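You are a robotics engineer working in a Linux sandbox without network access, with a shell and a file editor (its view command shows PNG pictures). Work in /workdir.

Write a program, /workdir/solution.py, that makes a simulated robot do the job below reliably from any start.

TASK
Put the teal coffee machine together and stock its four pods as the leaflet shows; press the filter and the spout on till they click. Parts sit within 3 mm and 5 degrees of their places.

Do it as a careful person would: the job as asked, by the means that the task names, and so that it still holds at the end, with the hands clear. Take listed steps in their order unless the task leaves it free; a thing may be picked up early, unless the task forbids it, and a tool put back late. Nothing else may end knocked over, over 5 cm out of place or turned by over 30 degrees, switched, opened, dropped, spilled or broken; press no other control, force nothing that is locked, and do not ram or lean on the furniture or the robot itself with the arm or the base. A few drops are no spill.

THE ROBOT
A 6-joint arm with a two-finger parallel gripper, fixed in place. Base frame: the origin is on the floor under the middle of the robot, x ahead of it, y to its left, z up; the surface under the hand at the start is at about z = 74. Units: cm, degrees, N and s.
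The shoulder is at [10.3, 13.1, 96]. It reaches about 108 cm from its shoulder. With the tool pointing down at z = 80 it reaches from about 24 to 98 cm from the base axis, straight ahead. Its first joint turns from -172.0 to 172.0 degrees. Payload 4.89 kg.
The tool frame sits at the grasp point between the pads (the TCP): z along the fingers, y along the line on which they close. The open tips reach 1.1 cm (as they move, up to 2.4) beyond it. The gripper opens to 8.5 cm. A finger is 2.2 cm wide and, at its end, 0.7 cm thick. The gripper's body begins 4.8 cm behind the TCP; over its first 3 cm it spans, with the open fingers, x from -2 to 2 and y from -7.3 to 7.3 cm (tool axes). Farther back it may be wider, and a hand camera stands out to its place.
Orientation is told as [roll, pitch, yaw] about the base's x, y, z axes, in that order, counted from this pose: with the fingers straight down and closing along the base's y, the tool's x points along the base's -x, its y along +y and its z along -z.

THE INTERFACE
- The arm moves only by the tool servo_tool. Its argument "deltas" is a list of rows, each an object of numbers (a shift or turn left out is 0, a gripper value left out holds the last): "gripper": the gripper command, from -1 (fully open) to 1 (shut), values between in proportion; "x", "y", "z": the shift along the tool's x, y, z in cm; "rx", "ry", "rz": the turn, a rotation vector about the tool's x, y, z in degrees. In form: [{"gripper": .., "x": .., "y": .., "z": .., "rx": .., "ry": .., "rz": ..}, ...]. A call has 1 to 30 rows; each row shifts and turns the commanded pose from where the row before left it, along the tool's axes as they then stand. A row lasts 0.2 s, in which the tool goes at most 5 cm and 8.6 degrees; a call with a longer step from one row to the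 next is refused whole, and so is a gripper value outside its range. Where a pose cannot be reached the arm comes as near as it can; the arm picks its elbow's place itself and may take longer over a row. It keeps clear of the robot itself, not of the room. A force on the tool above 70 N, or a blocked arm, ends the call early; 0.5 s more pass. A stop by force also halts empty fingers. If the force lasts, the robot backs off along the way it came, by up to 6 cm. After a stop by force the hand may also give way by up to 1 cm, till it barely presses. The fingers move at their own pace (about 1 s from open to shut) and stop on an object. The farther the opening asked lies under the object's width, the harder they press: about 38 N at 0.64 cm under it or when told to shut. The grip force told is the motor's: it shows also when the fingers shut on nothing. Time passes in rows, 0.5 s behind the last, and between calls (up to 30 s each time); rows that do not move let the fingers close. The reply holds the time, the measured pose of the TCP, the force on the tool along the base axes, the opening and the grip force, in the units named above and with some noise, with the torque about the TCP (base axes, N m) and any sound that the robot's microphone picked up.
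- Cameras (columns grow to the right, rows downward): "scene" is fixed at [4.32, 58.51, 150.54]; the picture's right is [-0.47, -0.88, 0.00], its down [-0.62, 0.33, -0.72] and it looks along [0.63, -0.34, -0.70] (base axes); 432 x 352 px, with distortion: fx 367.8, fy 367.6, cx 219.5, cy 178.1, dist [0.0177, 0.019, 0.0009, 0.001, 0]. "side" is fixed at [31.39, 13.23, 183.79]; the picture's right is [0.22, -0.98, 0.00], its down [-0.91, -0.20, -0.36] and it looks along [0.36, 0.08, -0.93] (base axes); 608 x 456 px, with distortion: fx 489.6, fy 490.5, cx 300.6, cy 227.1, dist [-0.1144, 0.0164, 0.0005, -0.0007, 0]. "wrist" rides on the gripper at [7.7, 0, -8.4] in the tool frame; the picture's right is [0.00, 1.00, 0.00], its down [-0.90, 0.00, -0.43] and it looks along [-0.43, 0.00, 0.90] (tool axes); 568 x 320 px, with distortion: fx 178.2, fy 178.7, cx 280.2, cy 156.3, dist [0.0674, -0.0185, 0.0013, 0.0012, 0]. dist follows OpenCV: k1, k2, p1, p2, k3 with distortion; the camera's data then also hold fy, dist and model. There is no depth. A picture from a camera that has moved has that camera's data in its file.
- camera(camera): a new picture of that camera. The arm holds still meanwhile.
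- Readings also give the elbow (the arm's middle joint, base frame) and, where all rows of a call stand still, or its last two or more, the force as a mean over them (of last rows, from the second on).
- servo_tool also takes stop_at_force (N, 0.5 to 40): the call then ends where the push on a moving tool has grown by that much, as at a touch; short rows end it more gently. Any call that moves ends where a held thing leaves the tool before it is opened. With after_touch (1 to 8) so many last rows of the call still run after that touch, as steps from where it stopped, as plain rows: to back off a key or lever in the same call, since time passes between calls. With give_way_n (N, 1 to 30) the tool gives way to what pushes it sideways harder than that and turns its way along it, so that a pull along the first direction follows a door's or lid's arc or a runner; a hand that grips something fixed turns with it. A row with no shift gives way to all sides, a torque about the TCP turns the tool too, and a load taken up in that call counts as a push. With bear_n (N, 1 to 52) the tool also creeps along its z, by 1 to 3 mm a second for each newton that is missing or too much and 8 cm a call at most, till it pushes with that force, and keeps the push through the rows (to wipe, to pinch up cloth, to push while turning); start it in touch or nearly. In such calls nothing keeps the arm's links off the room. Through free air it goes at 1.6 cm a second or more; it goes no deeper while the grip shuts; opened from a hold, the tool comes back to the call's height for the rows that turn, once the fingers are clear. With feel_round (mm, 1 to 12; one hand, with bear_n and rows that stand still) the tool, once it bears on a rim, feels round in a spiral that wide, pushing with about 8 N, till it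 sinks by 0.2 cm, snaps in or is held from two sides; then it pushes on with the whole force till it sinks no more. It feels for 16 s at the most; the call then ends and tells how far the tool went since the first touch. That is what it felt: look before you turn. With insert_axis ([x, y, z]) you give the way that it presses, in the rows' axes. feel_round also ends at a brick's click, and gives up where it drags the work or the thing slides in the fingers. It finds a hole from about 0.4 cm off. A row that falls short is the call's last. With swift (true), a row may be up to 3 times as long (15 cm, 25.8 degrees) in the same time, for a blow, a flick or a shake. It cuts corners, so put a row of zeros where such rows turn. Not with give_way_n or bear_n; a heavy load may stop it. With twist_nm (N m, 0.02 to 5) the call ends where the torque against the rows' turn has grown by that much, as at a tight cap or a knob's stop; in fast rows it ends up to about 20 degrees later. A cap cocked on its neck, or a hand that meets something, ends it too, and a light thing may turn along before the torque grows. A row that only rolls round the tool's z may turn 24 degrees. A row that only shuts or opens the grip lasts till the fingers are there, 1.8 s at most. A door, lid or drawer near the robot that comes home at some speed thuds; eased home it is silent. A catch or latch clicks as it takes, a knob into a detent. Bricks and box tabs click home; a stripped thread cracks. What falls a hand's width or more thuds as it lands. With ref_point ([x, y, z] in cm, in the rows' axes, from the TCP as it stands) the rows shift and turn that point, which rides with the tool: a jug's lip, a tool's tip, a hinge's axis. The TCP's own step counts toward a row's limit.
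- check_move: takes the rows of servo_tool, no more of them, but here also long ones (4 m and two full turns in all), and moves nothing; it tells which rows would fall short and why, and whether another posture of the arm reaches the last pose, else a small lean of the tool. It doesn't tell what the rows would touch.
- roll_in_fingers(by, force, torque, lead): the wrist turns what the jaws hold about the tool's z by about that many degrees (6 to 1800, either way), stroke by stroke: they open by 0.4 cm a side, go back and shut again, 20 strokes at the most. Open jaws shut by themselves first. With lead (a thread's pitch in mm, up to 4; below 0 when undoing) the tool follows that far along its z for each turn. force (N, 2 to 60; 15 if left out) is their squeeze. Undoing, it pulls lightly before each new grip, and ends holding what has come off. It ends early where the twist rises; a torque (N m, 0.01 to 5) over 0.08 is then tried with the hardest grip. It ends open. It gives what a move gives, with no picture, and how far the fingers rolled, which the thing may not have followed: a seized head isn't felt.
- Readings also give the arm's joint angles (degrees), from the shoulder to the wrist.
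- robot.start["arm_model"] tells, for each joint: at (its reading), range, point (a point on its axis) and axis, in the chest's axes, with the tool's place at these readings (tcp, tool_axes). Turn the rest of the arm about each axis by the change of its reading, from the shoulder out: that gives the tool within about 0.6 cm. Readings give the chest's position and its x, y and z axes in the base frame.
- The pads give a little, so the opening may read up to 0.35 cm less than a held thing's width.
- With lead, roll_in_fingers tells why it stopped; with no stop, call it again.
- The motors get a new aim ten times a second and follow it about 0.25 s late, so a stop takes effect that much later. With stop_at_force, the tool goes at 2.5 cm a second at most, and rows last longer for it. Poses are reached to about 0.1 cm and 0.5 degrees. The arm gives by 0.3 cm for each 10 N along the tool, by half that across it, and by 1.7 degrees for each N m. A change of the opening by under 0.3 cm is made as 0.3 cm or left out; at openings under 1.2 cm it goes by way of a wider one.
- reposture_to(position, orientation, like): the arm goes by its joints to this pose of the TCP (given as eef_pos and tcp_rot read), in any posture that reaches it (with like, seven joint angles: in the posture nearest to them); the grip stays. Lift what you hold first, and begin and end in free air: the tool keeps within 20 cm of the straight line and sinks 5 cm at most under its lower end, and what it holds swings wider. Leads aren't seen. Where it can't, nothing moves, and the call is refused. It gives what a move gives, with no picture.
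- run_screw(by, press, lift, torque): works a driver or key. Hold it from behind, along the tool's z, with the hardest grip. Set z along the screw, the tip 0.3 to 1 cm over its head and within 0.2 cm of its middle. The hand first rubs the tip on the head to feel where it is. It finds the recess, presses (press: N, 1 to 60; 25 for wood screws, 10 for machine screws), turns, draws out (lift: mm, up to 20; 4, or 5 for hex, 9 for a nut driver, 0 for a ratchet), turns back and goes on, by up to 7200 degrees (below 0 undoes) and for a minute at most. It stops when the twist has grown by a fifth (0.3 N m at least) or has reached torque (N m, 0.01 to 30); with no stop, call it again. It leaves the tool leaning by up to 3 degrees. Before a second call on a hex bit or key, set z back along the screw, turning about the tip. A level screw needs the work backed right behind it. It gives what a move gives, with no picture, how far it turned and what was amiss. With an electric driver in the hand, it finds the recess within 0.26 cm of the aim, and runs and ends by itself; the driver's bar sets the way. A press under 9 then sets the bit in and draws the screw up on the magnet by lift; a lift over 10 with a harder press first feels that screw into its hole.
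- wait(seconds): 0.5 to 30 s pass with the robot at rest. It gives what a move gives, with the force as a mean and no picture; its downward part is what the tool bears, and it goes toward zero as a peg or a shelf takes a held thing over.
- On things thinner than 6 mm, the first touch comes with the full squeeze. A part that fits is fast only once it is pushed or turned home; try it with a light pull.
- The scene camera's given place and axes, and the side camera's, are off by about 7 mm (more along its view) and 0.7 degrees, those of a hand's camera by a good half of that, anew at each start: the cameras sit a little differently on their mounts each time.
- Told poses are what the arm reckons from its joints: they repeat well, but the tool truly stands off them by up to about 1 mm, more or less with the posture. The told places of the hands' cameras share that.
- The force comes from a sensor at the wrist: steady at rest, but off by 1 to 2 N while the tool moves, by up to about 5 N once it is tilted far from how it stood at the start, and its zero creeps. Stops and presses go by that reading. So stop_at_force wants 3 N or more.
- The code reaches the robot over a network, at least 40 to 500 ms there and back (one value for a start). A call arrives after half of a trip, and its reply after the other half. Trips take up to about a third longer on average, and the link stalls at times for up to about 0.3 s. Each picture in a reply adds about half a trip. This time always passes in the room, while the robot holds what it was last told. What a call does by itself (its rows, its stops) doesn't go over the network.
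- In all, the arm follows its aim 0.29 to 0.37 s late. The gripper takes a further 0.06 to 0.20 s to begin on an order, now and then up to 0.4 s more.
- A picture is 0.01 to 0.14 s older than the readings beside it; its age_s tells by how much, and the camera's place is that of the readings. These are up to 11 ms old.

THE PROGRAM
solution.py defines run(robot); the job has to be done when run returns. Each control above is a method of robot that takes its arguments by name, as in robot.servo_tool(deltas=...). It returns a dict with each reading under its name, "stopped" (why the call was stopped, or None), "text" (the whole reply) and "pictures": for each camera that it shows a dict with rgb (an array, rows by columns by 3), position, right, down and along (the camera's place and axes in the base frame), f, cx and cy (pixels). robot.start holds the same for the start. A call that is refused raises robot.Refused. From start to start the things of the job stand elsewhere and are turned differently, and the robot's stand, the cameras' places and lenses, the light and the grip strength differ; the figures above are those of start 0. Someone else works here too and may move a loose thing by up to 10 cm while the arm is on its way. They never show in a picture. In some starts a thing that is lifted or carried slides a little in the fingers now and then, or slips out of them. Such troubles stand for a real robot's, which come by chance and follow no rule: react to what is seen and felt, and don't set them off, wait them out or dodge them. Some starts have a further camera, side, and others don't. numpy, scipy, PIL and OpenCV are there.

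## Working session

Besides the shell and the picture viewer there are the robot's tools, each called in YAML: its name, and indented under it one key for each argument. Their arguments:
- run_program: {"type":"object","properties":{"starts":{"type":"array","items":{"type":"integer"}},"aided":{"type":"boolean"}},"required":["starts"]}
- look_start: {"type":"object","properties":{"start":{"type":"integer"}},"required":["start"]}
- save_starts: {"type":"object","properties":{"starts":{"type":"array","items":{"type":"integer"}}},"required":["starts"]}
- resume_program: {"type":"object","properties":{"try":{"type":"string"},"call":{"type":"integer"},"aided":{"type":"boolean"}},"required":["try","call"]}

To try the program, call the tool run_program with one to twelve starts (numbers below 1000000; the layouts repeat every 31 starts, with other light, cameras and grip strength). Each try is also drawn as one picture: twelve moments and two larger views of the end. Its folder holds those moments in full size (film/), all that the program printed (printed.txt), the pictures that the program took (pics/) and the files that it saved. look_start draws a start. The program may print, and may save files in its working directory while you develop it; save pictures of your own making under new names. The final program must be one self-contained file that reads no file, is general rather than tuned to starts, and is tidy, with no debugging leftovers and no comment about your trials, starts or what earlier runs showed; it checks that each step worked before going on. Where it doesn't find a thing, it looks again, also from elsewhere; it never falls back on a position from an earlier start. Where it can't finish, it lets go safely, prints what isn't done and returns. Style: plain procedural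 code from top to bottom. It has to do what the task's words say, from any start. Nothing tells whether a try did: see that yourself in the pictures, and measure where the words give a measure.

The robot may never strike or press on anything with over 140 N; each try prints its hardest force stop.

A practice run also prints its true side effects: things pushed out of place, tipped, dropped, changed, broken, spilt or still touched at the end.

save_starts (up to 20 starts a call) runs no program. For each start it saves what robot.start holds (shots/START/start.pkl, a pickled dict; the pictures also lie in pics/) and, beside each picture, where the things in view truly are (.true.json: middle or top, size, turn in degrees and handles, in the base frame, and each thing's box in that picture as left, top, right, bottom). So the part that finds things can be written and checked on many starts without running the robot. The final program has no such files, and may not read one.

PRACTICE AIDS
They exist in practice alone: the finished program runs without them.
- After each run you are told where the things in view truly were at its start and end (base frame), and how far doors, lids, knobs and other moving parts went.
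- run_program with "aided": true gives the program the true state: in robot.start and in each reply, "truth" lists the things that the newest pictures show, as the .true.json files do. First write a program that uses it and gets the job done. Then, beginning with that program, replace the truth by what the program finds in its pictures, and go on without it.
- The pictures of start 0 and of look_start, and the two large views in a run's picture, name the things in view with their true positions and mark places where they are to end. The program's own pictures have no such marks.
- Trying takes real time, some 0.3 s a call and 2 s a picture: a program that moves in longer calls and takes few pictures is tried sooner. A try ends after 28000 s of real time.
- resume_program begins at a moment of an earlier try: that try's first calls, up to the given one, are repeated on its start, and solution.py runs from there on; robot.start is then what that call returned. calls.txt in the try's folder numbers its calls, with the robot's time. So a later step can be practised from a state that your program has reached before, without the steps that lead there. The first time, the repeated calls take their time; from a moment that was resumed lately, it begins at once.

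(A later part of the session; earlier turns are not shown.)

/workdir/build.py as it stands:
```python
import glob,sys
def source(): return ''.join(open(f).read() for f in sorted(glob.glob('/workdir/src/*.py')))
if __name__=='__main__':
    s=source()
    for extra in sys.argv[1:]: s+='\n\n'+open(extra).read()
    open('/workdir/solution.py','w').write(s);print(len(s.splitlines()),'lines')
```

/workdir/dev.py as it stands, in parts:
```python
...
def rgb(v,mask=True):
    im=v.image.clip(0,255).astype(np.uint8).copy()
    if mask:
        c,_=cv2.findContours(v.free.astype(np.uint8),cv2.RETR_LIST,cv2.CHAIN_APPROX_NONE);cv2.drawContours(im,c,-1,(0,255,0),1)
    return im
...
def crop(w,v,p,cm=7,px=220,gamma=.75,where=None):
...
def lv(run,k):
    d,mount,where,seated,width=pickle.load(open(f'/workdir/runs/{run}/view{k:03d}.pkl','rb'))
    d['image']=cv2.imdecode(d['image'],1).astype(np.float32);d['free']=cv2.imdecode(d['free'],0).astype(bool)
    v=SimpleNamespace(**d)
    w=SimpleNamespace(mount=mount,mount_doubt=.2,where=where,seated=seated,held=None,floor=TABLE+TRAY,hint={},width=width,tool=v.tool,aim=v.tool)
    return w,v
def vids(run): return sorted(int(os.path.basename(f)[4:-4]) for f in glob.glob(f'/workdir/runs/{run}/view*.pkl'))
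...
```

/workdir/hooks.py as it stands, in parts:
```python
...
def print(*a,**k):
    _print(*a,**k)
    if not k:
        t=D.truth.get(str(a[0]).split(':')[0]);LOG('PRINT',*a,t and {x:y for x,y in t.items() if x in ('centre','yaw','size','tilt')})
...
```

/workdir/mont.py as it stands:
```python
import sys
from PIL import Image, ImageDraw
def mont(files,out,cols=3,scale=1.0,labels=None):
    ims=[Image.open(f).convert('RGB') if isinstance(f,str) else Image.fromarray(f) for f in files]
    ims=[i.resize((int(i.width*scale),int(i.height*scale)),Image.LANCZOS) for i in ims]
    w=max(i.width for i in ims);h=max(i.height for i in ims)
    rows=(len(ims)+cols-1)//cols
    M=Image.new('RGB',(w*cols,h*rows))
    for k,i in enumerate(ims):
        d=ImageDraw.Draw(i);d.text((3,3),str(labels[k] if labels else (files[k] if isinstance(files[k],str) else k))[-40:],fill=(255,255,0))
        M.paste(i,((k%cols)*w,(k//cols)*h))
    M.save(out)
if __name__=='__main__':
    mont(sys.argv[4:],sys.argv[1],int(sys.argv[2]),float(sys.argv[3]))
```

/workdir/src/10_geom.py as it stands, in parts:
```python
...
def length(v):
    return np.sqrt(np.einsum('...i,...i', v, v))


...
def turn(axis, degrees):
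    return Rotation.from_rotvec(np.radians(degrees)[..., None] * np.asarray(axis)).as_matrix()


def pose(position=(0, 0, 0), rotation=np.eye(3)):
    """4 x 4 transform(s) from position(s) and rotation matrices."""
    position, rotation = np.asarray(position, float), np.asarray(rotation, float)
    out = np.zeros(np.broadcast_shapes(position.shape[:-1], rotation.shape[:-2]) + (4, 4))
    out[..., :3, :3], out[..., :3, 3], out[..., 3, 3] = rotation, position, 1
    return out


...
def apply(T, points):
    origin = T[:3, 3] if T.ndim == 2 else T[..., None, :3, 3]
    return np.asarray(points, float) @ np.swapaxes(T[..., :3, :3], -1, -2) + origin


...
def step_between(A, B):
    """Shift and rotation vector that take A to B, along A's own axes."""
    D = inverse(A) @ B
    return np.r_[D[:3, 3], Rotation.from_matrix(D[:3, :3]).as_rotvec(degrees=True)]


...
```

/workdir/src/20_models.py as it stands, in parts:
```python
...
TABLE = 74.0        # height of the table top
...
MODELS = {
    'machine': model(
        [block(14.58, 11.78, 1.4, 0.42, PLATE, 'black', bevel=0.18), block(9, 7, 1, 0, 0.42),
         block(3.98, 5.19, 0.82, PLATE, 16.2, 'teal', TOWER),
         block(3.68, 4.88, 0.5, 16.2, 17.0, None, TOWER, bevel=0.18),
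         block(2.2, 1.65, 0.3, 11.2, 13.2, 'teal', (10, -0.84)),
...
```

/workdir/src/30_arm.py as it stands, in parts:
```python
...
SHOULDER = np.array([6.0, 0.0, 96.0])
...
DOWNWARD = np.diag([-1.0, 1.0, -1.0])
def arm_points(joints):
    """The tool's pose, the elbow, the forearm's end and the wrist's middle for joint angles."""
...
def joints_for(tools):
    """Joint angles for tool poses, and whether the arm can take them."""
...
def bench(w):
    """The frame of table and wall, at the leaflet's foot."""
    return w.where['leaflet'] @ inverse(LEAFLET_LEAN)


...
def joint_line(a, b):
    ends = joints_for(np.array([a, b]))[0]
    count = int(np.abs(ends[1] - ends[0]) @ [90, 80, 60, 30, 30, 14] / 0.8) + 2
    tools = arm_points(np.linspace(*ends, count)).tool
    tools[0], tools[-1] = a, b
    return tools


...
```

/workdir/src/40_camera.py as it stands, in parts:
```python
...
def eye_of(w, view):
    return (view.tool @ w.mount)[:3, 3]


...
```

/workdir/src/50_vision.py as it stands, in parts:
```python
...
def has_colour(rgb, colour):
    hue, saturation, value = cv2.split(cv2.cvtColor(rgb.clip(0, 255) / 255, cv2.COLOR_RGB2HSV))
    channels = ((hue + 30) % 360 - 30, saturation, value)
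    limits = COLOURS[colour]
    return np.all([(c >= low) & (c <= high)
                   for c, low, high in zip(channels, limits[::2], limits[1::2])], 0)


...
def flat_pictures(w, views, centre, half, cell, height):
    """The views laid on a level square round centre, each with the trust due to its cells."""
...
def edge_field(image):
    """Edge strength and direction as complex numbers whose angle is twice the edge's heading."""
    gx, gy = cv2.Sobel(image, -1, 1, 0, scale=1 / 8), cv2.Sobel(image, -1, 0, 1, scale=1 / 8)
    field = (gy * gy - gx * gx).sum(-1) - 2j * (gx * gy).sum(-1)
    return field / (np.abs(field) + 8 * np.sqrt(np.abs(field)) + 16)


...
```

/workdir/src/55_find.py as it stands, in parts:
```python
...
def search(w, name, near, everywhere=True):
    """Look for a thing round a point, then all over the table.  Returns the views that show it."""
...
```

```bash
cd /workdir && cat runs/012_start310/log.txt | cut -c1-200; for s in 312 314 318; do grep -A4 -m1 "===== tank clock" runs/012_start$s/log.txt | cut -c1-200; done; grep -h -A3 "== tank clock" runs/012_start3{15,16,19,20,21}/log.txt | grep plan; echo; sed -n '/===== spout/,$p' runs/012_start320/log.txt | head -24 | cut -c1-220;  echo; sed -n '/===== spout/,/===== red/p' runs/012_start316/log.txt | cut -c1-220; echo; sed -n '/===== spout/,/===== red/p' runs/012_start321/log.txt | cut -c1-220; grep -h search runs/012_start3{16,21,19}/log.txt | cut -c1-150
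```

```text
[30]   search filter [ 35.   -31.56  74.22] {}
[73]     24 F [0.0, 0.5, 0.7] M [-0.06, 0.02, -0.01] w 8.52 at  | out of reach, approached as far as the arm can: row 21 (row 21: the arm would meet the robot's body; short by 1.5 cm and 1.0 degrees)
[75]     22 F [0.1, 0.5, 0.7] M [-0.06, 0.04, -0.01] w 8.52 at  | out of reach, approached as far as the arm can: row 2 (row 2: the arm would meet the robot's body; short by 0.5 cm and 3.0 degrees)
[76] PRINT Giving up: no place to look from can be reached None
[77]     22 F [0.5, 0.5, 0.1] M [-0.06, 0.07, -0.03] w 8.52 at  | out of reach, approached as far as the arm can: row 1 (row 1: the arm would meet the robot's body; short by 0.4 cm and 0.0 degrees)
[77] PRINT Not done: drip tray, jug, pod box, float, whisk, cup grid, round lid, box lid, tank, filter, tank lid, brew unit, hood, spout, red pod, green pod, purple pod, gold pod None
[77] END [] real 216 cpu 24
[213] ===== tank clock 538.4 real 558
[215]   confirm True [  0.56 535.24] moved [-0.05  0.03  0.11] z 74.25 err [ 0.06  0.03 -0.15] yaw -0.6
[215]   plan cost 12.6 width 5.8 skew -14 tcp [ 0.   -4.75 11.4 ] pick tilt 52 put tilt 53
[223] PRINT tank: no bare spot on the table was found; trying again {'centre': [111.9, 5.9, 81.4], 'size': [5.8, 9.4, 14.0], 'yaw': -31.0, 'tilt': 0}
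[224] ===== tank clock 573.2 real 587
[219] ===== tank clock 511.6 real 549
[221]   confirm True [  0.57 539.28] moved [-0.05  0.03  0.06] z 74.38 err [ 0.08 -0.09 -0.02] yaw -0.5
[221]   plan cost 10.4 width 5.8 skew -7 tcp [ 0.   -4.75 11.4 ] pick tilt 52 put tilt 52
[229] PRINT tank: no bare spot on the table was found; trying again {'centre': [112.1, 6.8, 81.4], 'size': [5.8, 9.4, 14.0], 'yaw': -36.0, 'tilt': 0}
[230] ===== tank clock 542.3 real 573
[212] ===== tank clock 495.7 real 580
[214]   confirm True [  0.56 557.39] moved [-0.1  -0.02  0.12] z 74.61 err [-0.07  0.    0.21] yaw 0.1
[214]   plan cost 10.2 width 5.8 skew -7 tcp [ 0.   -4.74 12.91] pick tilt 53 put tilt 53
[223] PRINT tank: no bare spot on the table was found; trying again {'centre': [113.2, 4.7, 81.4], 'size': [5.8, 9.4, 14.0], 'yaw': -43.0, 'tilt': 0}
[224] ===== tank clock 521.5 real 598
[226]   plan cost 7.1 width 5.8 skew 0 tcp [ 0.   -4.83  9.29] pick tilt 45 put tilt 45
[220]   plan cost 4.7 width 5.8 skew 0 tcp [ 0.   -3.04 13.92] pick tilt 37 put tilt 38
[221]   plan cost 3.1 width 5.8 skew 0 tcp [ 0.   -0.45 13.79] pick tilt 30 put tilt 30
[383]   plan cost 2.4 width 5.8 skew 0 tcp [ 0.   -0.18 13.69] pick tilt 22 put tilt 22

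[342] ===== spout clock 862.5 real 926
[344]   confirm True [  0.56 263.94] moved [ 0.   -0.   -0.07] z 75.68 
[353]   study [   0.48 1316.83] dark -0.08 up [-0.97 -0.    0.24 75.75] turned 1.0
[353]   plan None
[355]   plan cost 7.5 width 7.6 skew 0 tcp [-0.75  0.    3.18] pick tilt 39 put tilt 40
[358]   confirm True [  0.37 243.66] moved [-0.01 -0.    0.01] z 75.77 
[363]   picked w 7.59 held-plan [ 0.31  0.02  0.09  0.02 -0.14 -0.51] 
[365]   hold [-0.35  0.01 -0.04  0.01 -0.32 -0.02] [  0.8 184. ] w 7.59 
[367]     19 stop_at=4 F [-0.4, -1.0, 0.9] M [0.1, -0.09, -0.14] w 7.59 at [-46.5    4.58 -11.13] | stopped in row 4: FORCE
[367]   let go at [-46.5    4.58 -11.13] tilt 10.7 F [-0.4, -1.0, 0.9]
[369] ===== spout clock 946.2 real 1006
[371]   confirm False [  0.01 196.43] moved [0. 0. 0.] z 76.0 
[371]   search spout [41.01 52.73 76.83] {}
[377]   search -> spout True [41.97 53.78 75.76] tilt 77.0 [  0.39 647.19]
[386]   study [   0.34 1318.77] dark -0.03 up [ 0.97  0.    0.24 75.77] turned 180.0
[386]   plan None
[386] PRINT spout: no place to look from can be reached; trying again None
[387] ===== spout clock 999.2 real 1041
[389]   confirm True [  0.43 271.01] moved [-0.06  0.02 -0.02] z 75.75 
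[399]   study [   0.31 1319.05] dark -0.04 up [ 0.97  0.    0.23 75.77] turned 1.0
[399]   plan None
[399] PRINT spout: no place to look from can be reached; trying again None
[400] ===== spout clock 1041.2 real 1068
[402]   confirm True [  0.6  268.45] moved [ 0.05 -0.05 -0.08] z 75.69 

[453] ===== spout clock 1214.8 real 1185
[455]   confirm True [  0.62 263.31] moved [ 0.07  0.02 -0.06] z 76.03 
[467]   study [   0.58 1305.56] dark 0.23 up [ 0.93 -0.11  0.35 76.24] turned 2.0
[467]   plan None
[471]   plan cost 7.4 width 7.6 skew 0 tcp [1.35 0.   2.7 ] pick tilt 25 put tilt 45
[475]   confirm True [  0.64 344.18] moved [-0.   -0.01 -0.  ] z 76.24 
[480]   picked w 7.6 held-plan [-0.04  0.05  0.11  0.6  -0.25 -0.51] 
[483]   hold [-0.18  0.01  0.28  0.    3.42 -0.01] [  0.28 319.64] w 7.6 
[485]     20 stop_at=4 F [-0.3, -1.2, 2.1] M [0.06, -0.07, 0.05] w 7.6 at [-12.56  39.5  -12.24] | stopped in row 13: FORCE
[485]   let go at [-12.56  39.5  -12.24] tilt 10.2 F [-0.3, -1.2, 2.1]
[487] ===== spout clock 1322.4 real 1280
[489]   confirm True [  0.77 251.49] moved [-0.01 -0.14 -0.11] z 74.97 
[500]   study [   0.6  1194.37] dark 0.2 up [-0.   -0.19  0.98 75.17] turned 1.0
[500]   plan cost 1.3 width 3.6 skew 0 tcp [ 0.   -0.13  3.22] pick tilt 3 put tilt 8
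[503]   confirm True [  0.68 268.22] moved [ 0.01 -0.01 -0.  ] z 75.17 
[508]   picked w 3.59 held-plan [-0.02  0.04  0.02  0.09  0.13 -0.09] 
[511]   hold [ 0.01 -0.   -0.01  0.01 -0.04  0.02] [  0.53 204.74] w 3.59 
[511]   machine True [ 0.02 -0.04  0.02 -0.06 -0.03  0.08] [   0.62 2028.17] err [ 0.07 -0.01  0.11] yaw 0.6
[513]   hold [ 0.01 -0.   -0.02  0.01 -0.06  0.  ] [  0.59 204.83] w 3.59 
[513]   machine True [-0.05  0.02 -0.04 -0.05 -0.04 -0.06] [   0.63 1995.31] err [0.02 0.03 0.07] yaw 0.5
[515]     17 stop_at=5 F [1.1, 0.6, 0.4] M [0.01, -0.1, -0.03] w 3.59 at [-0.03  0.01  1.16] | stopped in row 15: FORCE
[516]   hold [ 0. -0. -0.  0.  0. -0.] [  0.46 204.84] w 3.59 
[517]     23 stop_at=28 F [1.7, 4.4, 21.2] M [0.31, 0.24, 0.08] w 3.59 at [ 0.03  0.05 -0.01] | heard: snap
[519]   let go at [ 0.03  0.06 -0.  ] tilt 0.3 F [-2.0, -1.0, 5.8]
[524]   machine True [ 0.01 -0.02  0.03 -0.07  0.05  0.  ] [   0.48 1009.03] err [0.04 0.01 0.1 ] yaw 0.5
[524]   sits True seen [-0.02  0.04 -0.01 -0.36  1.26 -0.05] TRUE off seat 
[524] ===== red pod clock 1423.8 real 1379

[506] ===== spout clock 1242.2 real 1238
[508]   confirm True [  0.71 275.41] moved [ 0.01 -0.01 -0.04] z 76.08 
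[518]   study [   0.61 1311.46] dark 0.04 up [-0.96  0.16  0.23 76.23] turned 4.0
[518]   plan None
[520]   plan cost 7.7 width 7.6 skew 0 tcp [-0.93  0.    3.13] pick tilt 32 put tilt 47
[523]   confirm True [  0.45 252.53] moved [-0.  0. -0.] z 76.22 
[528]   picked w 7.59 held-plan [-0.08  0.05  0.   -0.17 -0.13  0.32] 
[530]   hold [-0.01  0.   -0.   -0.02 -0.    0.02] [  0.83 188.  ] w 7.59 
[532]     20 stop_at=4 F [1.4, -0.3, 1.0] M [-0.05, 0.1, 0.01] w 7.59 at [-44.26   4.72 -11.93] | stopped in row 12: FORCE
[532]   let go at [-44.26   4.72 -11.93] tilt 10.4 F [1.4, -0.3, 1.0]
[534] ===== spout clock 1317.5 real 1307
[536]   confirm True [  0.79 195.99] moved [-0.04 -0.08 -0.09] z 75.07 
[545]   study [   0.66 1185.86] dark 0.25 up [-0.01 -0.19  0.98 75.08] turned 1.0
[545]   plan cost 1.3 width 3.6 skew 0 tcp [ 0.   -0.13  3.22] pick tilt 3 put tilt 7
[549]   confirm True [  0.68 280.07] moved [-0.01  0.    0.  ] z 75.08 
[554]   picked w 3.6 held-plan [-0.08  0.04  0.03 -0.08  0.28  0.23] 
[558]   hold [ 0.01  0.    0.   -0.    0.01 -0.01] [  0.61 202.83] w 3.6 
[558]   machine True [ 0.05  0.06  0.05 -0.03  0.   -0.02] [   0.56 1134.49] err [-0.06 -0.01 -0.03] yaw 0.1
[560]   hold [ 0.1   0.    0.02  0.01 -1.53 -0.06] [  0.64 177.1 ] w 3.6 
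[560]   machine True [ 0.02  0.    0.02  0.01 -0.01  0.01] [   0.56 1145.75] err [-0.06 -0.03 -0.01] yaw 0.1
[563]     13 stop_at=5 F [-0.1, -0.4, 0.6] M [0.08, 0.0, 0.02] w 3.6 at [ 0.04 -0.04  0.05] | stopped in row 12: FORCE
[564]   hold [-0.    0.01 -0.    0.    0.01 -0.01] [  0.7  108.57] w 3.6 
[565]     12 stop_at=28 F [-1.6, 3.1, 18.8] M [0.09, 0.11, 0.02] w 3.6 at [ 0.   -0.04 -0.06] | heard: snap
[567]   let go at [ 0.   -0.04 -0.05] tilt 0.2 F [0.2, 0.5, 4.1]
[572]   machine True [-0.05 -0.01  0.01 -0.02  0.01  0.  ] [  0.48 828.34] err [-0.06  0.02 -0.01] yaw 0.1
[572]   sits True seen [ 0.04 -0.06 -0.07 -1.97 -0.15 -0.88] TRUE off seat 
[572] ===== red pod clock 1416.2 real 1410
[38]   search filter [ 57.97 -35.27  78.33] {}
[144]   search -> filter True [ 62.65 -69.32  74.55] tilt 0.0 [  0.49 761.62]
[329]   search hood [ 56.9  -62.75  77.07] {'everywhere': False}
[335]   search -> hood True [ 56.86 -62.78  74.49] tilt 0.0 [   0.72 1008.55]
[39]   search float [ 46.73 -60.69  76.88] {}
[200]   search -> float True [72.74 16.11 74.22] tilt 0.0 [ 0.44 45.36]
[584]   search red pod [ 48.88 -57.27  97.08] {}
[590]   search -> red pod True [ 46.93 -60.39  74.28] tilt 0.0 [  0.72 393.19]
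[80]   search pod box [53.3  49.92 78.26] {}
[86]   search -> pod box True [53.3  49.95 74.32] tilt 0.0 [   0.44 1316.62]
[325]   search hood [ 91.06   3.51 103.67] {}
[445]   search -> hood True [102.69 -44.95  78.84] tilt 157.0 [  0.66 468.52]
[450]   search green pod [100.93 -26.06  75.35] {'everywhere': False}
[456]   search -> green pod True [101.82 -27.27  73.96] tilt 0.0 [  0.76 372.47]
```

```bash
cd /workdir && export OMP_NUM_THREADS=1 && cat > g4.py <<'E'
exec(open('/workdir/dev.py').read())
ims=[];lab=[]
for run,ks in (('012_start310',[22,30]),('012_start312',[217,219]),('012_start313',[192,196]),('012_start318',[216]),('012_start321',[37])):
    ids=vids(run)
    for k in ks:
        k=min(ids,key=lambda i:abs(i-k));w,v=lv(run,k);im=rgb(v,False)
        if k>100:
            m=has_colour(v.image,'table');im[::2,::2][~m[::2,::2]]=(255,0,255)
        ims.append(im);lab.append(f'{run} {k}')
mont(ims,'v/a.png',2,labels=lab)
ims=[];run='012_start320'
for k in [k for k in vids(run) if 343<k<390][:15]:
    w,v=lv(run,k);T={**w.where,**v.load}.get('spout',pose([41.97,53.78,75.76]))
    ims.append(crop(w,v,apply(T,MODELS['spout'].centre),5.5,230,where={'spout':T} if k in(344,358,365) else {}))
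mont(ims,'v/b.png',5)
E
python3 g4.py
```

```text
(no output)
```

View /workdir/v/a.png

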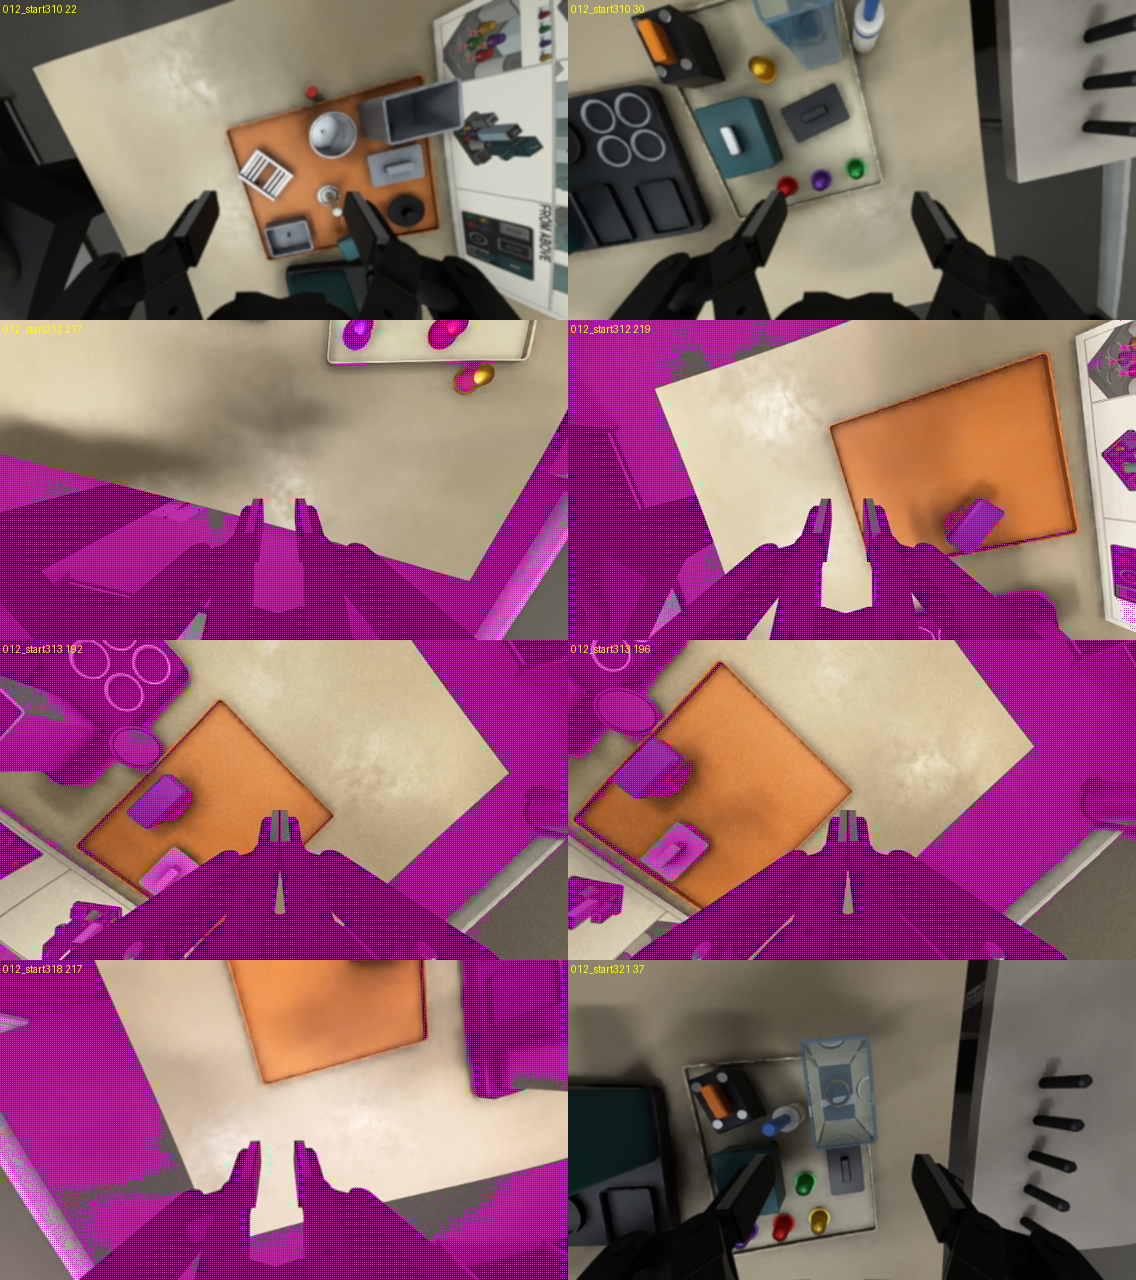

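View /workdir/v/b.png

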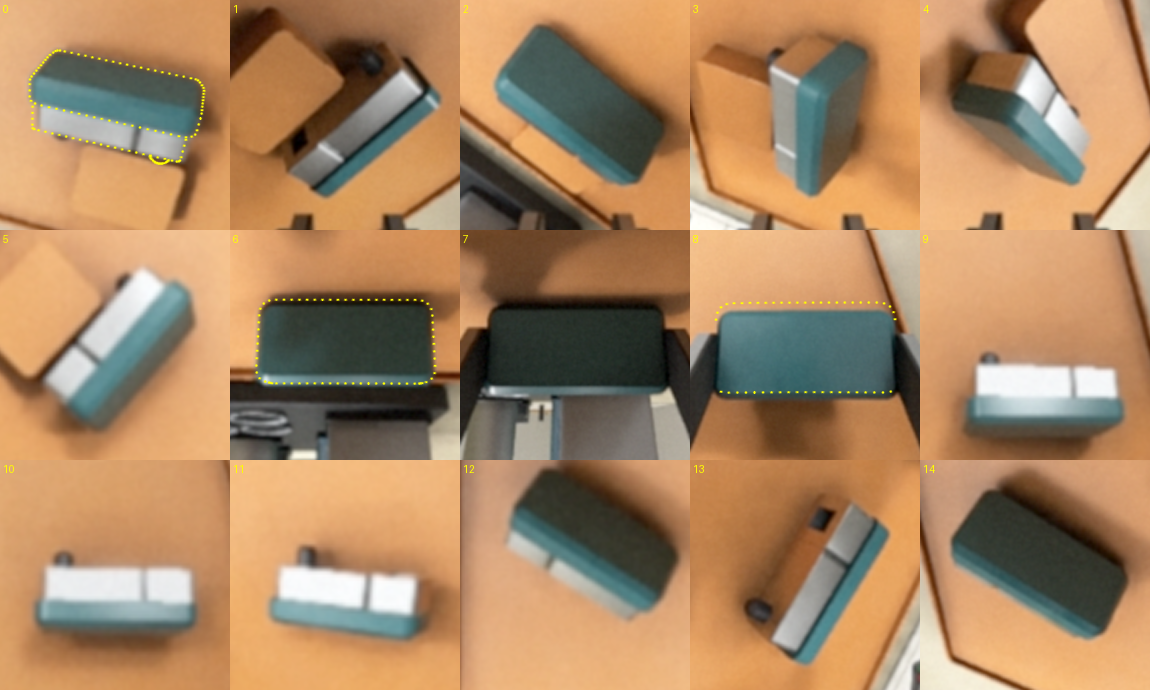

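```bash
cd /workdir && export OMP_NUM_THREADS=1 && sed -n 70,78p runs/012_start310/calls.txt | cut -c1-250; grep -l "body" runs/01*/log.txt; cat > g5.py <<'E'
exec(open('/workdir/dev.py').read())
run='012_start310'
for k in vids(run)[-4:]:
    w,v=lv(run,k);q=joints_for(v.tool)[0];a=arm_points(q)
    print(k,v.tool[:3,3],v.tool[:3,2],np.degrees(q).round(),'wrist',a.wrist,'end',a.end,'elbow',a.elbow)
print(bench(w))
# bare test
ims=[]
for run,k in (('012_start313',192),('012_start312',219),('012_start318',217),('012_start311',166)):
    w,v=lv(run,k);c=eye_of(w,v)+(v.tool@w.mount)[:3,2]*30
    images,trusts=flat_pictures(w,[v],c,70,.3,TABLE)
    e=np.abs(edge_field(images[0]));e2=np.abs(edge_field(cv2.GaussianBlur(images[0],(0,0),.8)))
    ims+=[images[0].clip(0,255).astype(np.uint8),np.dstack([e>.3,e>.3,trusts[0]<.5]).astype(np.uint8)*255,np.dstack([e2>.3,e2>.2,~has_colour(images[0],'table')]).astype(np.uint8)*255]
mont(ims,'v/a.png',6,1.3)
E
python3 g5.py
```

```text
70 190.6 s camera
71 195.4 s servo_tool
72 195.6 s camera
73 201.7 s servo_tool
74 201.9 s camera
75 203.4 s servo_tool
76 203.6 s camera
77 205.2 s servo_tool
runs/012_start310/log.txt
70 [74.85  7.01 96.08] [ 0.04 -0.55 -0.84] [   6.   33.   79.  111.  123. -148.] wrist [ 73.93  20.22 116.34] end [ 65.31   5.9  116.53] elbow [ 29.26   2.31 131.5 ]
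72 [ 71.89 -13.75  96.48] [ 0.14  0.4  -0.9 ] [ -32.   27.   85.  106.   65. -151.] wrist [ 68.51 -23.51 118.36] end [ 52.95 -29.55 119.43] elbow [ 22.15 -10.16 133.98]
74 [25.46 21.61 99.58] [ 0.16 -0.11 -0.98] [  30.  -32.  136.  109.  100. -119.] wrist [ 21.6   24.23 123.33] end [ 19.53   7.66 122.46] elbow [-13.53 -11.06 132.09]
76 [25.45 21.61 99.57] [ 0.16 -0.11 -0.98] [  29.  -32.  136.  109.  100. -119.] wrist [ 21.63  24.21 123.32] end [ 19.54   7.64 122.46] elbow [-13.55 -11.04 132.08]
[[ 0.72  0.7  -0.01 65.15]
 [-0.7   0.72 -0.   51.21]
 [ 0.    0.    1.   74.38]
 [ 0.    0.    0.    1.  ]]
```

View /workdir/v/a.png

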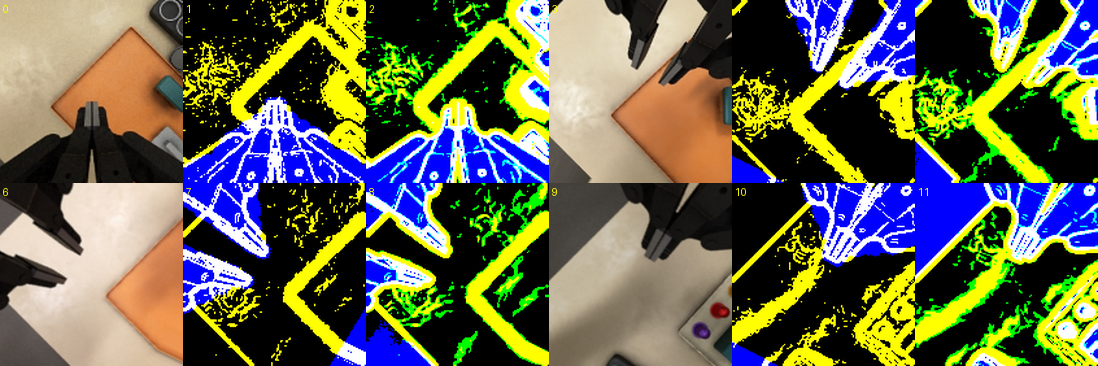

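```bash
cd /workdir && cat > probe.py <<'E'
def run(robot):
    import pickle
    r=robot.start;T0=pose(r['eef_pos'],Rotation.from_euler('xyz',r['tcp_rot'],degrees=True).as_matrix()@DOWNWARD)
    rng=np.random.default_rng(1);out=[]
    while len(out)<450:
        b=rng.uniform(-100,100);rad=rng.uniform(18,42)
        R=turn(Z,rng.uniform(0,360))@turn(X,rng.uniform(0,60))@turn(Z,rng.uniform(0,360))@DOWNWARD
        T=pose(turn(Z,b)@X*rad+[6,0,rng.uniform(76,115)],R)
        if not joints_for(T)[1]: continue
        line=joint_line(T0,T);way=line[np.linspace(0,len(line)-1,9).round().astype(int)]
        rows=[dict(zip(('x','y','z','rx','ry','rz'),step_between(a,b).tolist())) for a,b in zip(way,way[1:])]
        try: t=robot.check_move(deltas=rows)['text']
        except robot.Refused as e: t='REF '+str(e)
        out.append((way,t))
    pickle.dump(out,open('probe.pkl','wb'))
E
python3 build.py probe.py
```

```text
1521 lines
```

run_program:
  starts: [0]
  aided: true

```text
start 0: the program ran to its end; ended at 107 s after 450 calls; force stops 0; side effects: none; picture: runs/013_start0/film.png
truly, at the start (base frame, cm): teal coffee machine middle [71.4, 16.7, 82.5], turned 130.0 degrees; drip tray middle [50.1, 27.0, 75.5], turned -45.0 degrees; red float middle [40.5, 50.0, 75.4], turned 172.0 degrees; cup grid middle [40.9, 34.9, 75.3], turned -96.0 degrees; grey pod box middle [52.3, 53.0, 78.4], turned -45.0 degrees; grey box lid middle [58.3, 47.0, 75.5], turned -45.0 degrees; frother jug middle [45.3, 46.0, 78.1], turned -45.0 degrees; frother whisk middle [52.3, 37.1, 77.5], turned -18.0 degrees; round frother lid middle [64.6, 41.5, 75.6], turned -45.0 degrees; clear water tank middle [107.8, -3.2, 81.4], turned -45.0 degrees; black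 tank lid middle [97.8, -8.7, 75.5], turned 55.0 degrees; brew unit middle [96.2, 9.2, 77.7], turned -45.0 degrees; teal machine hood middle [89.3, -1.2, 76.9], turned -45.0 degrees; gold coffee pod middle [99.6, 0.7, 75.8], turned -134.0 degrees; purple coffee pod middle [88.5, -14.6, 75.8], turned 165.0 degrees; green coffee pod middle [93.2, -18.7, 75.8], turned -45.0 degrees
truly, at the end (base frame, cm): teal coffee machine middle [71.4, 16.7, 82.5], turned 130.0 degrees; drip tray middle [50.1, 27.0, 75.5], turned -45.0 degrees; red float middle [40.5, 50.0, 75.4], turned 172.0 degrees; cup grid middle [40.9, 34.9, 75.3], turned -96.0 degrees; grey pod box middle [52.3, 53.0, 78.4], turned -45.0 degrees; grey box lid middle [58.3, 47.0, 75.5], turned -45.0 degrees; frother jug middle [45.3, 46.0, 78.1], turned -45.0 degrees; frother whisk middle [52.3, 37.1, 77.5], turned -18.0 degrees; round frother lid middle [64.6, 41.5, 75.6], turned -45.0 degrees; clear water tank middle [107.8, -3.2, 81.4], turned -45.0 degrees; black tank lid middle [97.8, -8.7, 75.5], turned 55.0 degrees; brew unit middle [96.2, 9.2, 77.7], turned -45.0 degrees; teal machine hood middle [89.3, -1.2, 76.9], turned -45.0 degrees; gold coffee pod middle [99.6, 0.7, 75.8], turned -134.0 degrees; purple coffee pod middle [88.5, -14.6, 75.8], turned 165.0 degrees; green coffee pod middle [93.2, -18.7, 75.8], turned -45.0 degrees
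```

```bash
cd /workdir && export OMP_NUM_THREADS=1 && cat > g6.py <<'E'
exec(open('/workdir/dev.py').read())
P=pickle.load(open('runs/013_start0/probe.pkl','rb'))
from collections import Counter
print(Counter(re.sub(r'[\d.]+','#',t)[:110] for _,t in P).most_common(6))
rows=[]
for way,t in P:
    T=way[-1];bad=bool(re.search(r'row 8[^)]*body|rows? [^(]*8[^)]*body',t));other='row 8' in t and not bad
    q=joints_for(T)[0];a=arm_points(q)
    own=apply(T,[[0,0,0],[0,0,-9],[8,0,-10],[0,0,-20]])
    rows.append((bad,other,'body' in t,length(own[:3,:2]-SHOULDER[:2]).min(),length(a.wrist[:2]-SHOULDER[:2]),length(a.end-SHOULDER),np.degrees(q[2]),np.degrees(q[1]),T[2,3],np.degrees(np.arctan2(T[1,3],T[0,3]-6))))
R=np.array(rows,float);print(R[:,:3].sum(0))
B=R[R[:,2]>0];print(B[np.argsort(-B[:,3])][:16].round())
for c,name in ((3,'own'),(4,'wrist'),(5,'end'),(6,'q2'),(7,'q1')):
    e=np.percentile(R[:,c],np.linspace(0,100,9));print(name,[(round(a),round(R[(R[:,c]>=a)&(R[:,c]<=b),2].mean(),2)) for a,b in zip(e,e[1:])])
E
python3 g6.py
```

```text
[('every row is in reach', 380), ("would fall short: row # (row #: the arm would meet the robot's body; short by # cm and # degrees; no clear pos", 27), ("would fall short: row #, # (row #: the arm would meet the robot's body; short by # cm and # degrees; no clear ", 21), ("would fall short: row #, #, # (row #: the arm would meet the robot's body; short by # cm and # degrees; no cle", 10), ("would fall short: row # (row #: the arm would meet the robot's body; short by # cm and # degrees; another post", 3), ("would fall short: row #, #, # (row #: the arm would meet the robot's body; short by # cm and # degrees; anothe", 3)]
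[70.  0. 70.]
[[  1.   0.   1.  40.  40.  40. 122.  -8. 103. -86.]
 [  1.   0.   1.  39.  36.  42. 119. -21. 108.  80.]
 [  1.   0.   1.  37.  37.  44. 115. -20. 109.  86.]
 [  1.   0.   1.  37.  31.  30. 137. -25. 101.  66.]
 [  1.   0.   1.  37.  31.  43. 116. -29. 115.  75.]
 [  1.   0.   1.  36.  37.  39. 124. -18. 101. -98.]
 [  1.   0.   1.  36.  40.  52. 101. -15. 114. -79.]
 [  1.   0.   1.  35.  33.  36. 128. -24. 104.  98.]
 [  1.   0.   1.  34.  35.  37. 127. -20. 109.  61.]
 [  1.   0.   1.  34.  27.  35. 130. -36. 111.  94.]
 [  1.   0.   1.  33.  53.  49. 107.  20.  91. -91.]
 [  1.   0.   1.  33.  36.  45. 113. -22. 112.  86.]
 [  1.   0.   1.  33.  39.  47. 111. -17. 114.  65.]
 [  1.   0.   1.  32.  30.  39. 123. -32. 109.  69.]
 [  1.   0.   1.  32.  31.  27. 142. -23.  94. -97.]
 [  1.   0.   1.  32.  44.  54.  97.  -9. 113. -90.]]
own [(14, np.float64(0.33)), (22, np.float64(0.23)), (25, np.float64(0.2)), (28, np.float64(0.11)), (30, np.float64(0.14)), (33, np.float64(0.09)), (35, np.float64(0.11)), (38, np.float64(0.04))]
wrist [(22, np.float64(0.33)), (28, np.float64(0.38)), (31, np.float64(0.2)), (35, np.float64(0.12)), (37, np.float64(0.09)), (40, np.float64(0.05)), (42, np.float64(0.04)), (47, np.float64(0.04))]
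end [(21, np.float64(0.21)), (26, np.float64(0.21)), (30, np.float64(0.16)), (33, np.float64(0.21)), (36, np.float64(0.12)), (40, np.float64(0.14)), (44, np.float64(0.11)), (48, np.float64(0.07))]
q2 [(75, np.float64(0.07)), (108, np.float64(0.11)), (116, np.float64(0.14)), (121, np.float64(0.12)), (127, np.float64(0.21)), (133, np.float64(0.16)), (137, np.float64(0.21)), (143, np.float64(0.21))]
q1 [(-45, np.float64(0.35)), (-32, np.float64(0.29)), (-24, np.float64(0.25)), (-18, np.float64(0.09)), (-11, np.float64(0.12)), (-4, np.float64(0.05)), (5, np.float64(0.04)), (13, np.float64(0.05))]
```

```bash
cd /workdir && export OMP_NUM_THREADS=1 && cat > g6.py <<'E'
exec(open('/workdir/dev.py').read())
P=pickle.load(open('runs/013_start0/probe.pkl','rb'))
Q=[];B=[]
for way,t in P:
    m=re.search(r'short: row ([\d, ]+) \(',t);bad=[int(x) for x in m.group(1).split(',')] if m else []
    for k in range(1,9):
        if k in bad and k>min(bad): break
        Q.append(joints_for(way[k])[0]);B.append(k in bad)
Q=np.array(Q);B=np.array(B);A=arm_points(Q)
im=np.full((500,1500,3),255,np.uint8)
for k,(a,b,sa,sb) in enumerate([(np.degrees(Q[:,0]),np.degrees(Q[:,1]),1.6,4),(np.degrees(Q[:,2]),np.degrees(Q[:,3]),1.6,1.),(A.tool[:,0,3],A.tool[:,1,3],4,4)]):
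    for bad in (0,1):
        for x,y in zip(a[B==bad],b[B==bad]): cv2.circle(im,(int(500*k+250+x*sa),int(250-y*sb)),2+bad,(255,0,0) if bad else (120,120,120),-1)
    cv2.line(im,(500*k+250,0),(500*k+250,500),(0,0,255));cv2.line(im,(500*k,250),(500*k+500,250),(0,0,255))
mont([im],'v/a.png',1)
print(np.c_[np.degrees(Q[B]),A.elbow[B],A.tool[B,:3,3]].round()[::3])
E
python3 g6.py
```

```text
[[  38.  -32.  138.  105.   92.  -71.  -12.  -14.  132.   18.   25.   97.]
 [-114.  -17.  134.   73.   80.  -34.   11.   11.  137.   17.  -19.   95.]
 [  41.  -33.  123.   88.   87.  -99.  -11.  -15.  132.   16.   28.  107.]
 [  46.  -24.  130.  107.   91.  -14.   -6.  -13.  135.   18.   31.  101.]
 [  38.  -27.  144.  122.  101.   24.   -9.  -12.  134.   22.   24.   93.]
 [  44.  -27.  124.  116.   80. -116.   -8.  -13.  134.   20.   38.  110.]
 [  39.  -25.  115.  104.   79. -104.   -8.  -11.  135.   23.   37.  114.]
 [  41.  -25.  125.   78.  135. -104.   -7.  -12.  135.   26.   13.  108.]
 [  49.  -19.  127.  108.  122.  -30.   -3.  -10.  136.   27.   26.  103.]
 [-110.   -1.  143.  138.   82.   17.    6.    0.  138.   11.  -36.   83.]
 [-115.  -21.  130.   94.   63.   61.   12.   14.  136.   17.  -34.  100.]
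 [-105.   10.  139.  106.   79.    7.    4.   -7.  138.   18.  -23.   80.]
 [  32.  -27.  123.  104.   95.  -59.  -10.  -10.  134.   28.   27.  108.]
 [-111.   30.  118.   95.  102.  -99.   -2.  -20.  133.    3.  -30.   77.]
 [-112.   20.  107.   70.   94.   20.    1.  -14.  136.    5.  -33.   91.]
 [  57.  -18.  124.  113.  130.  121.   -1.  -11.  137.   28.   30.  108.]
 [-105.    9.  142.  124.   99. -131.    4.   -6.  138.    9.  -25.   78.]
 [  41.  -23.  109.   82.   95.  -84.   -6.  -11.  135.   22.   29.  113.]
 [  43.  -18.  117.  105.   78.   75.   -4.   -9.  136.   21.   39.  108.]
 [  61.  -18.  140.  124.   88.  106.   -0.  -11.  137.    8.   34.   91.]
 [ -20.  -34.  132.   43.   64.  162.  -17.    8.  131.   17.   22.  105.]
 [-111.    4.  133.   91.   92.   88.    5.   -3.  138.   11.  -23.   86.]
 [  37.  -29.  113.   74.  110.  -38.  -10.  -12.  133.   22.   18.  113.]
 [-114.   -6.  125.   68.   80. -125.    8.    4.  138.   15.  -23.   97.]]
```

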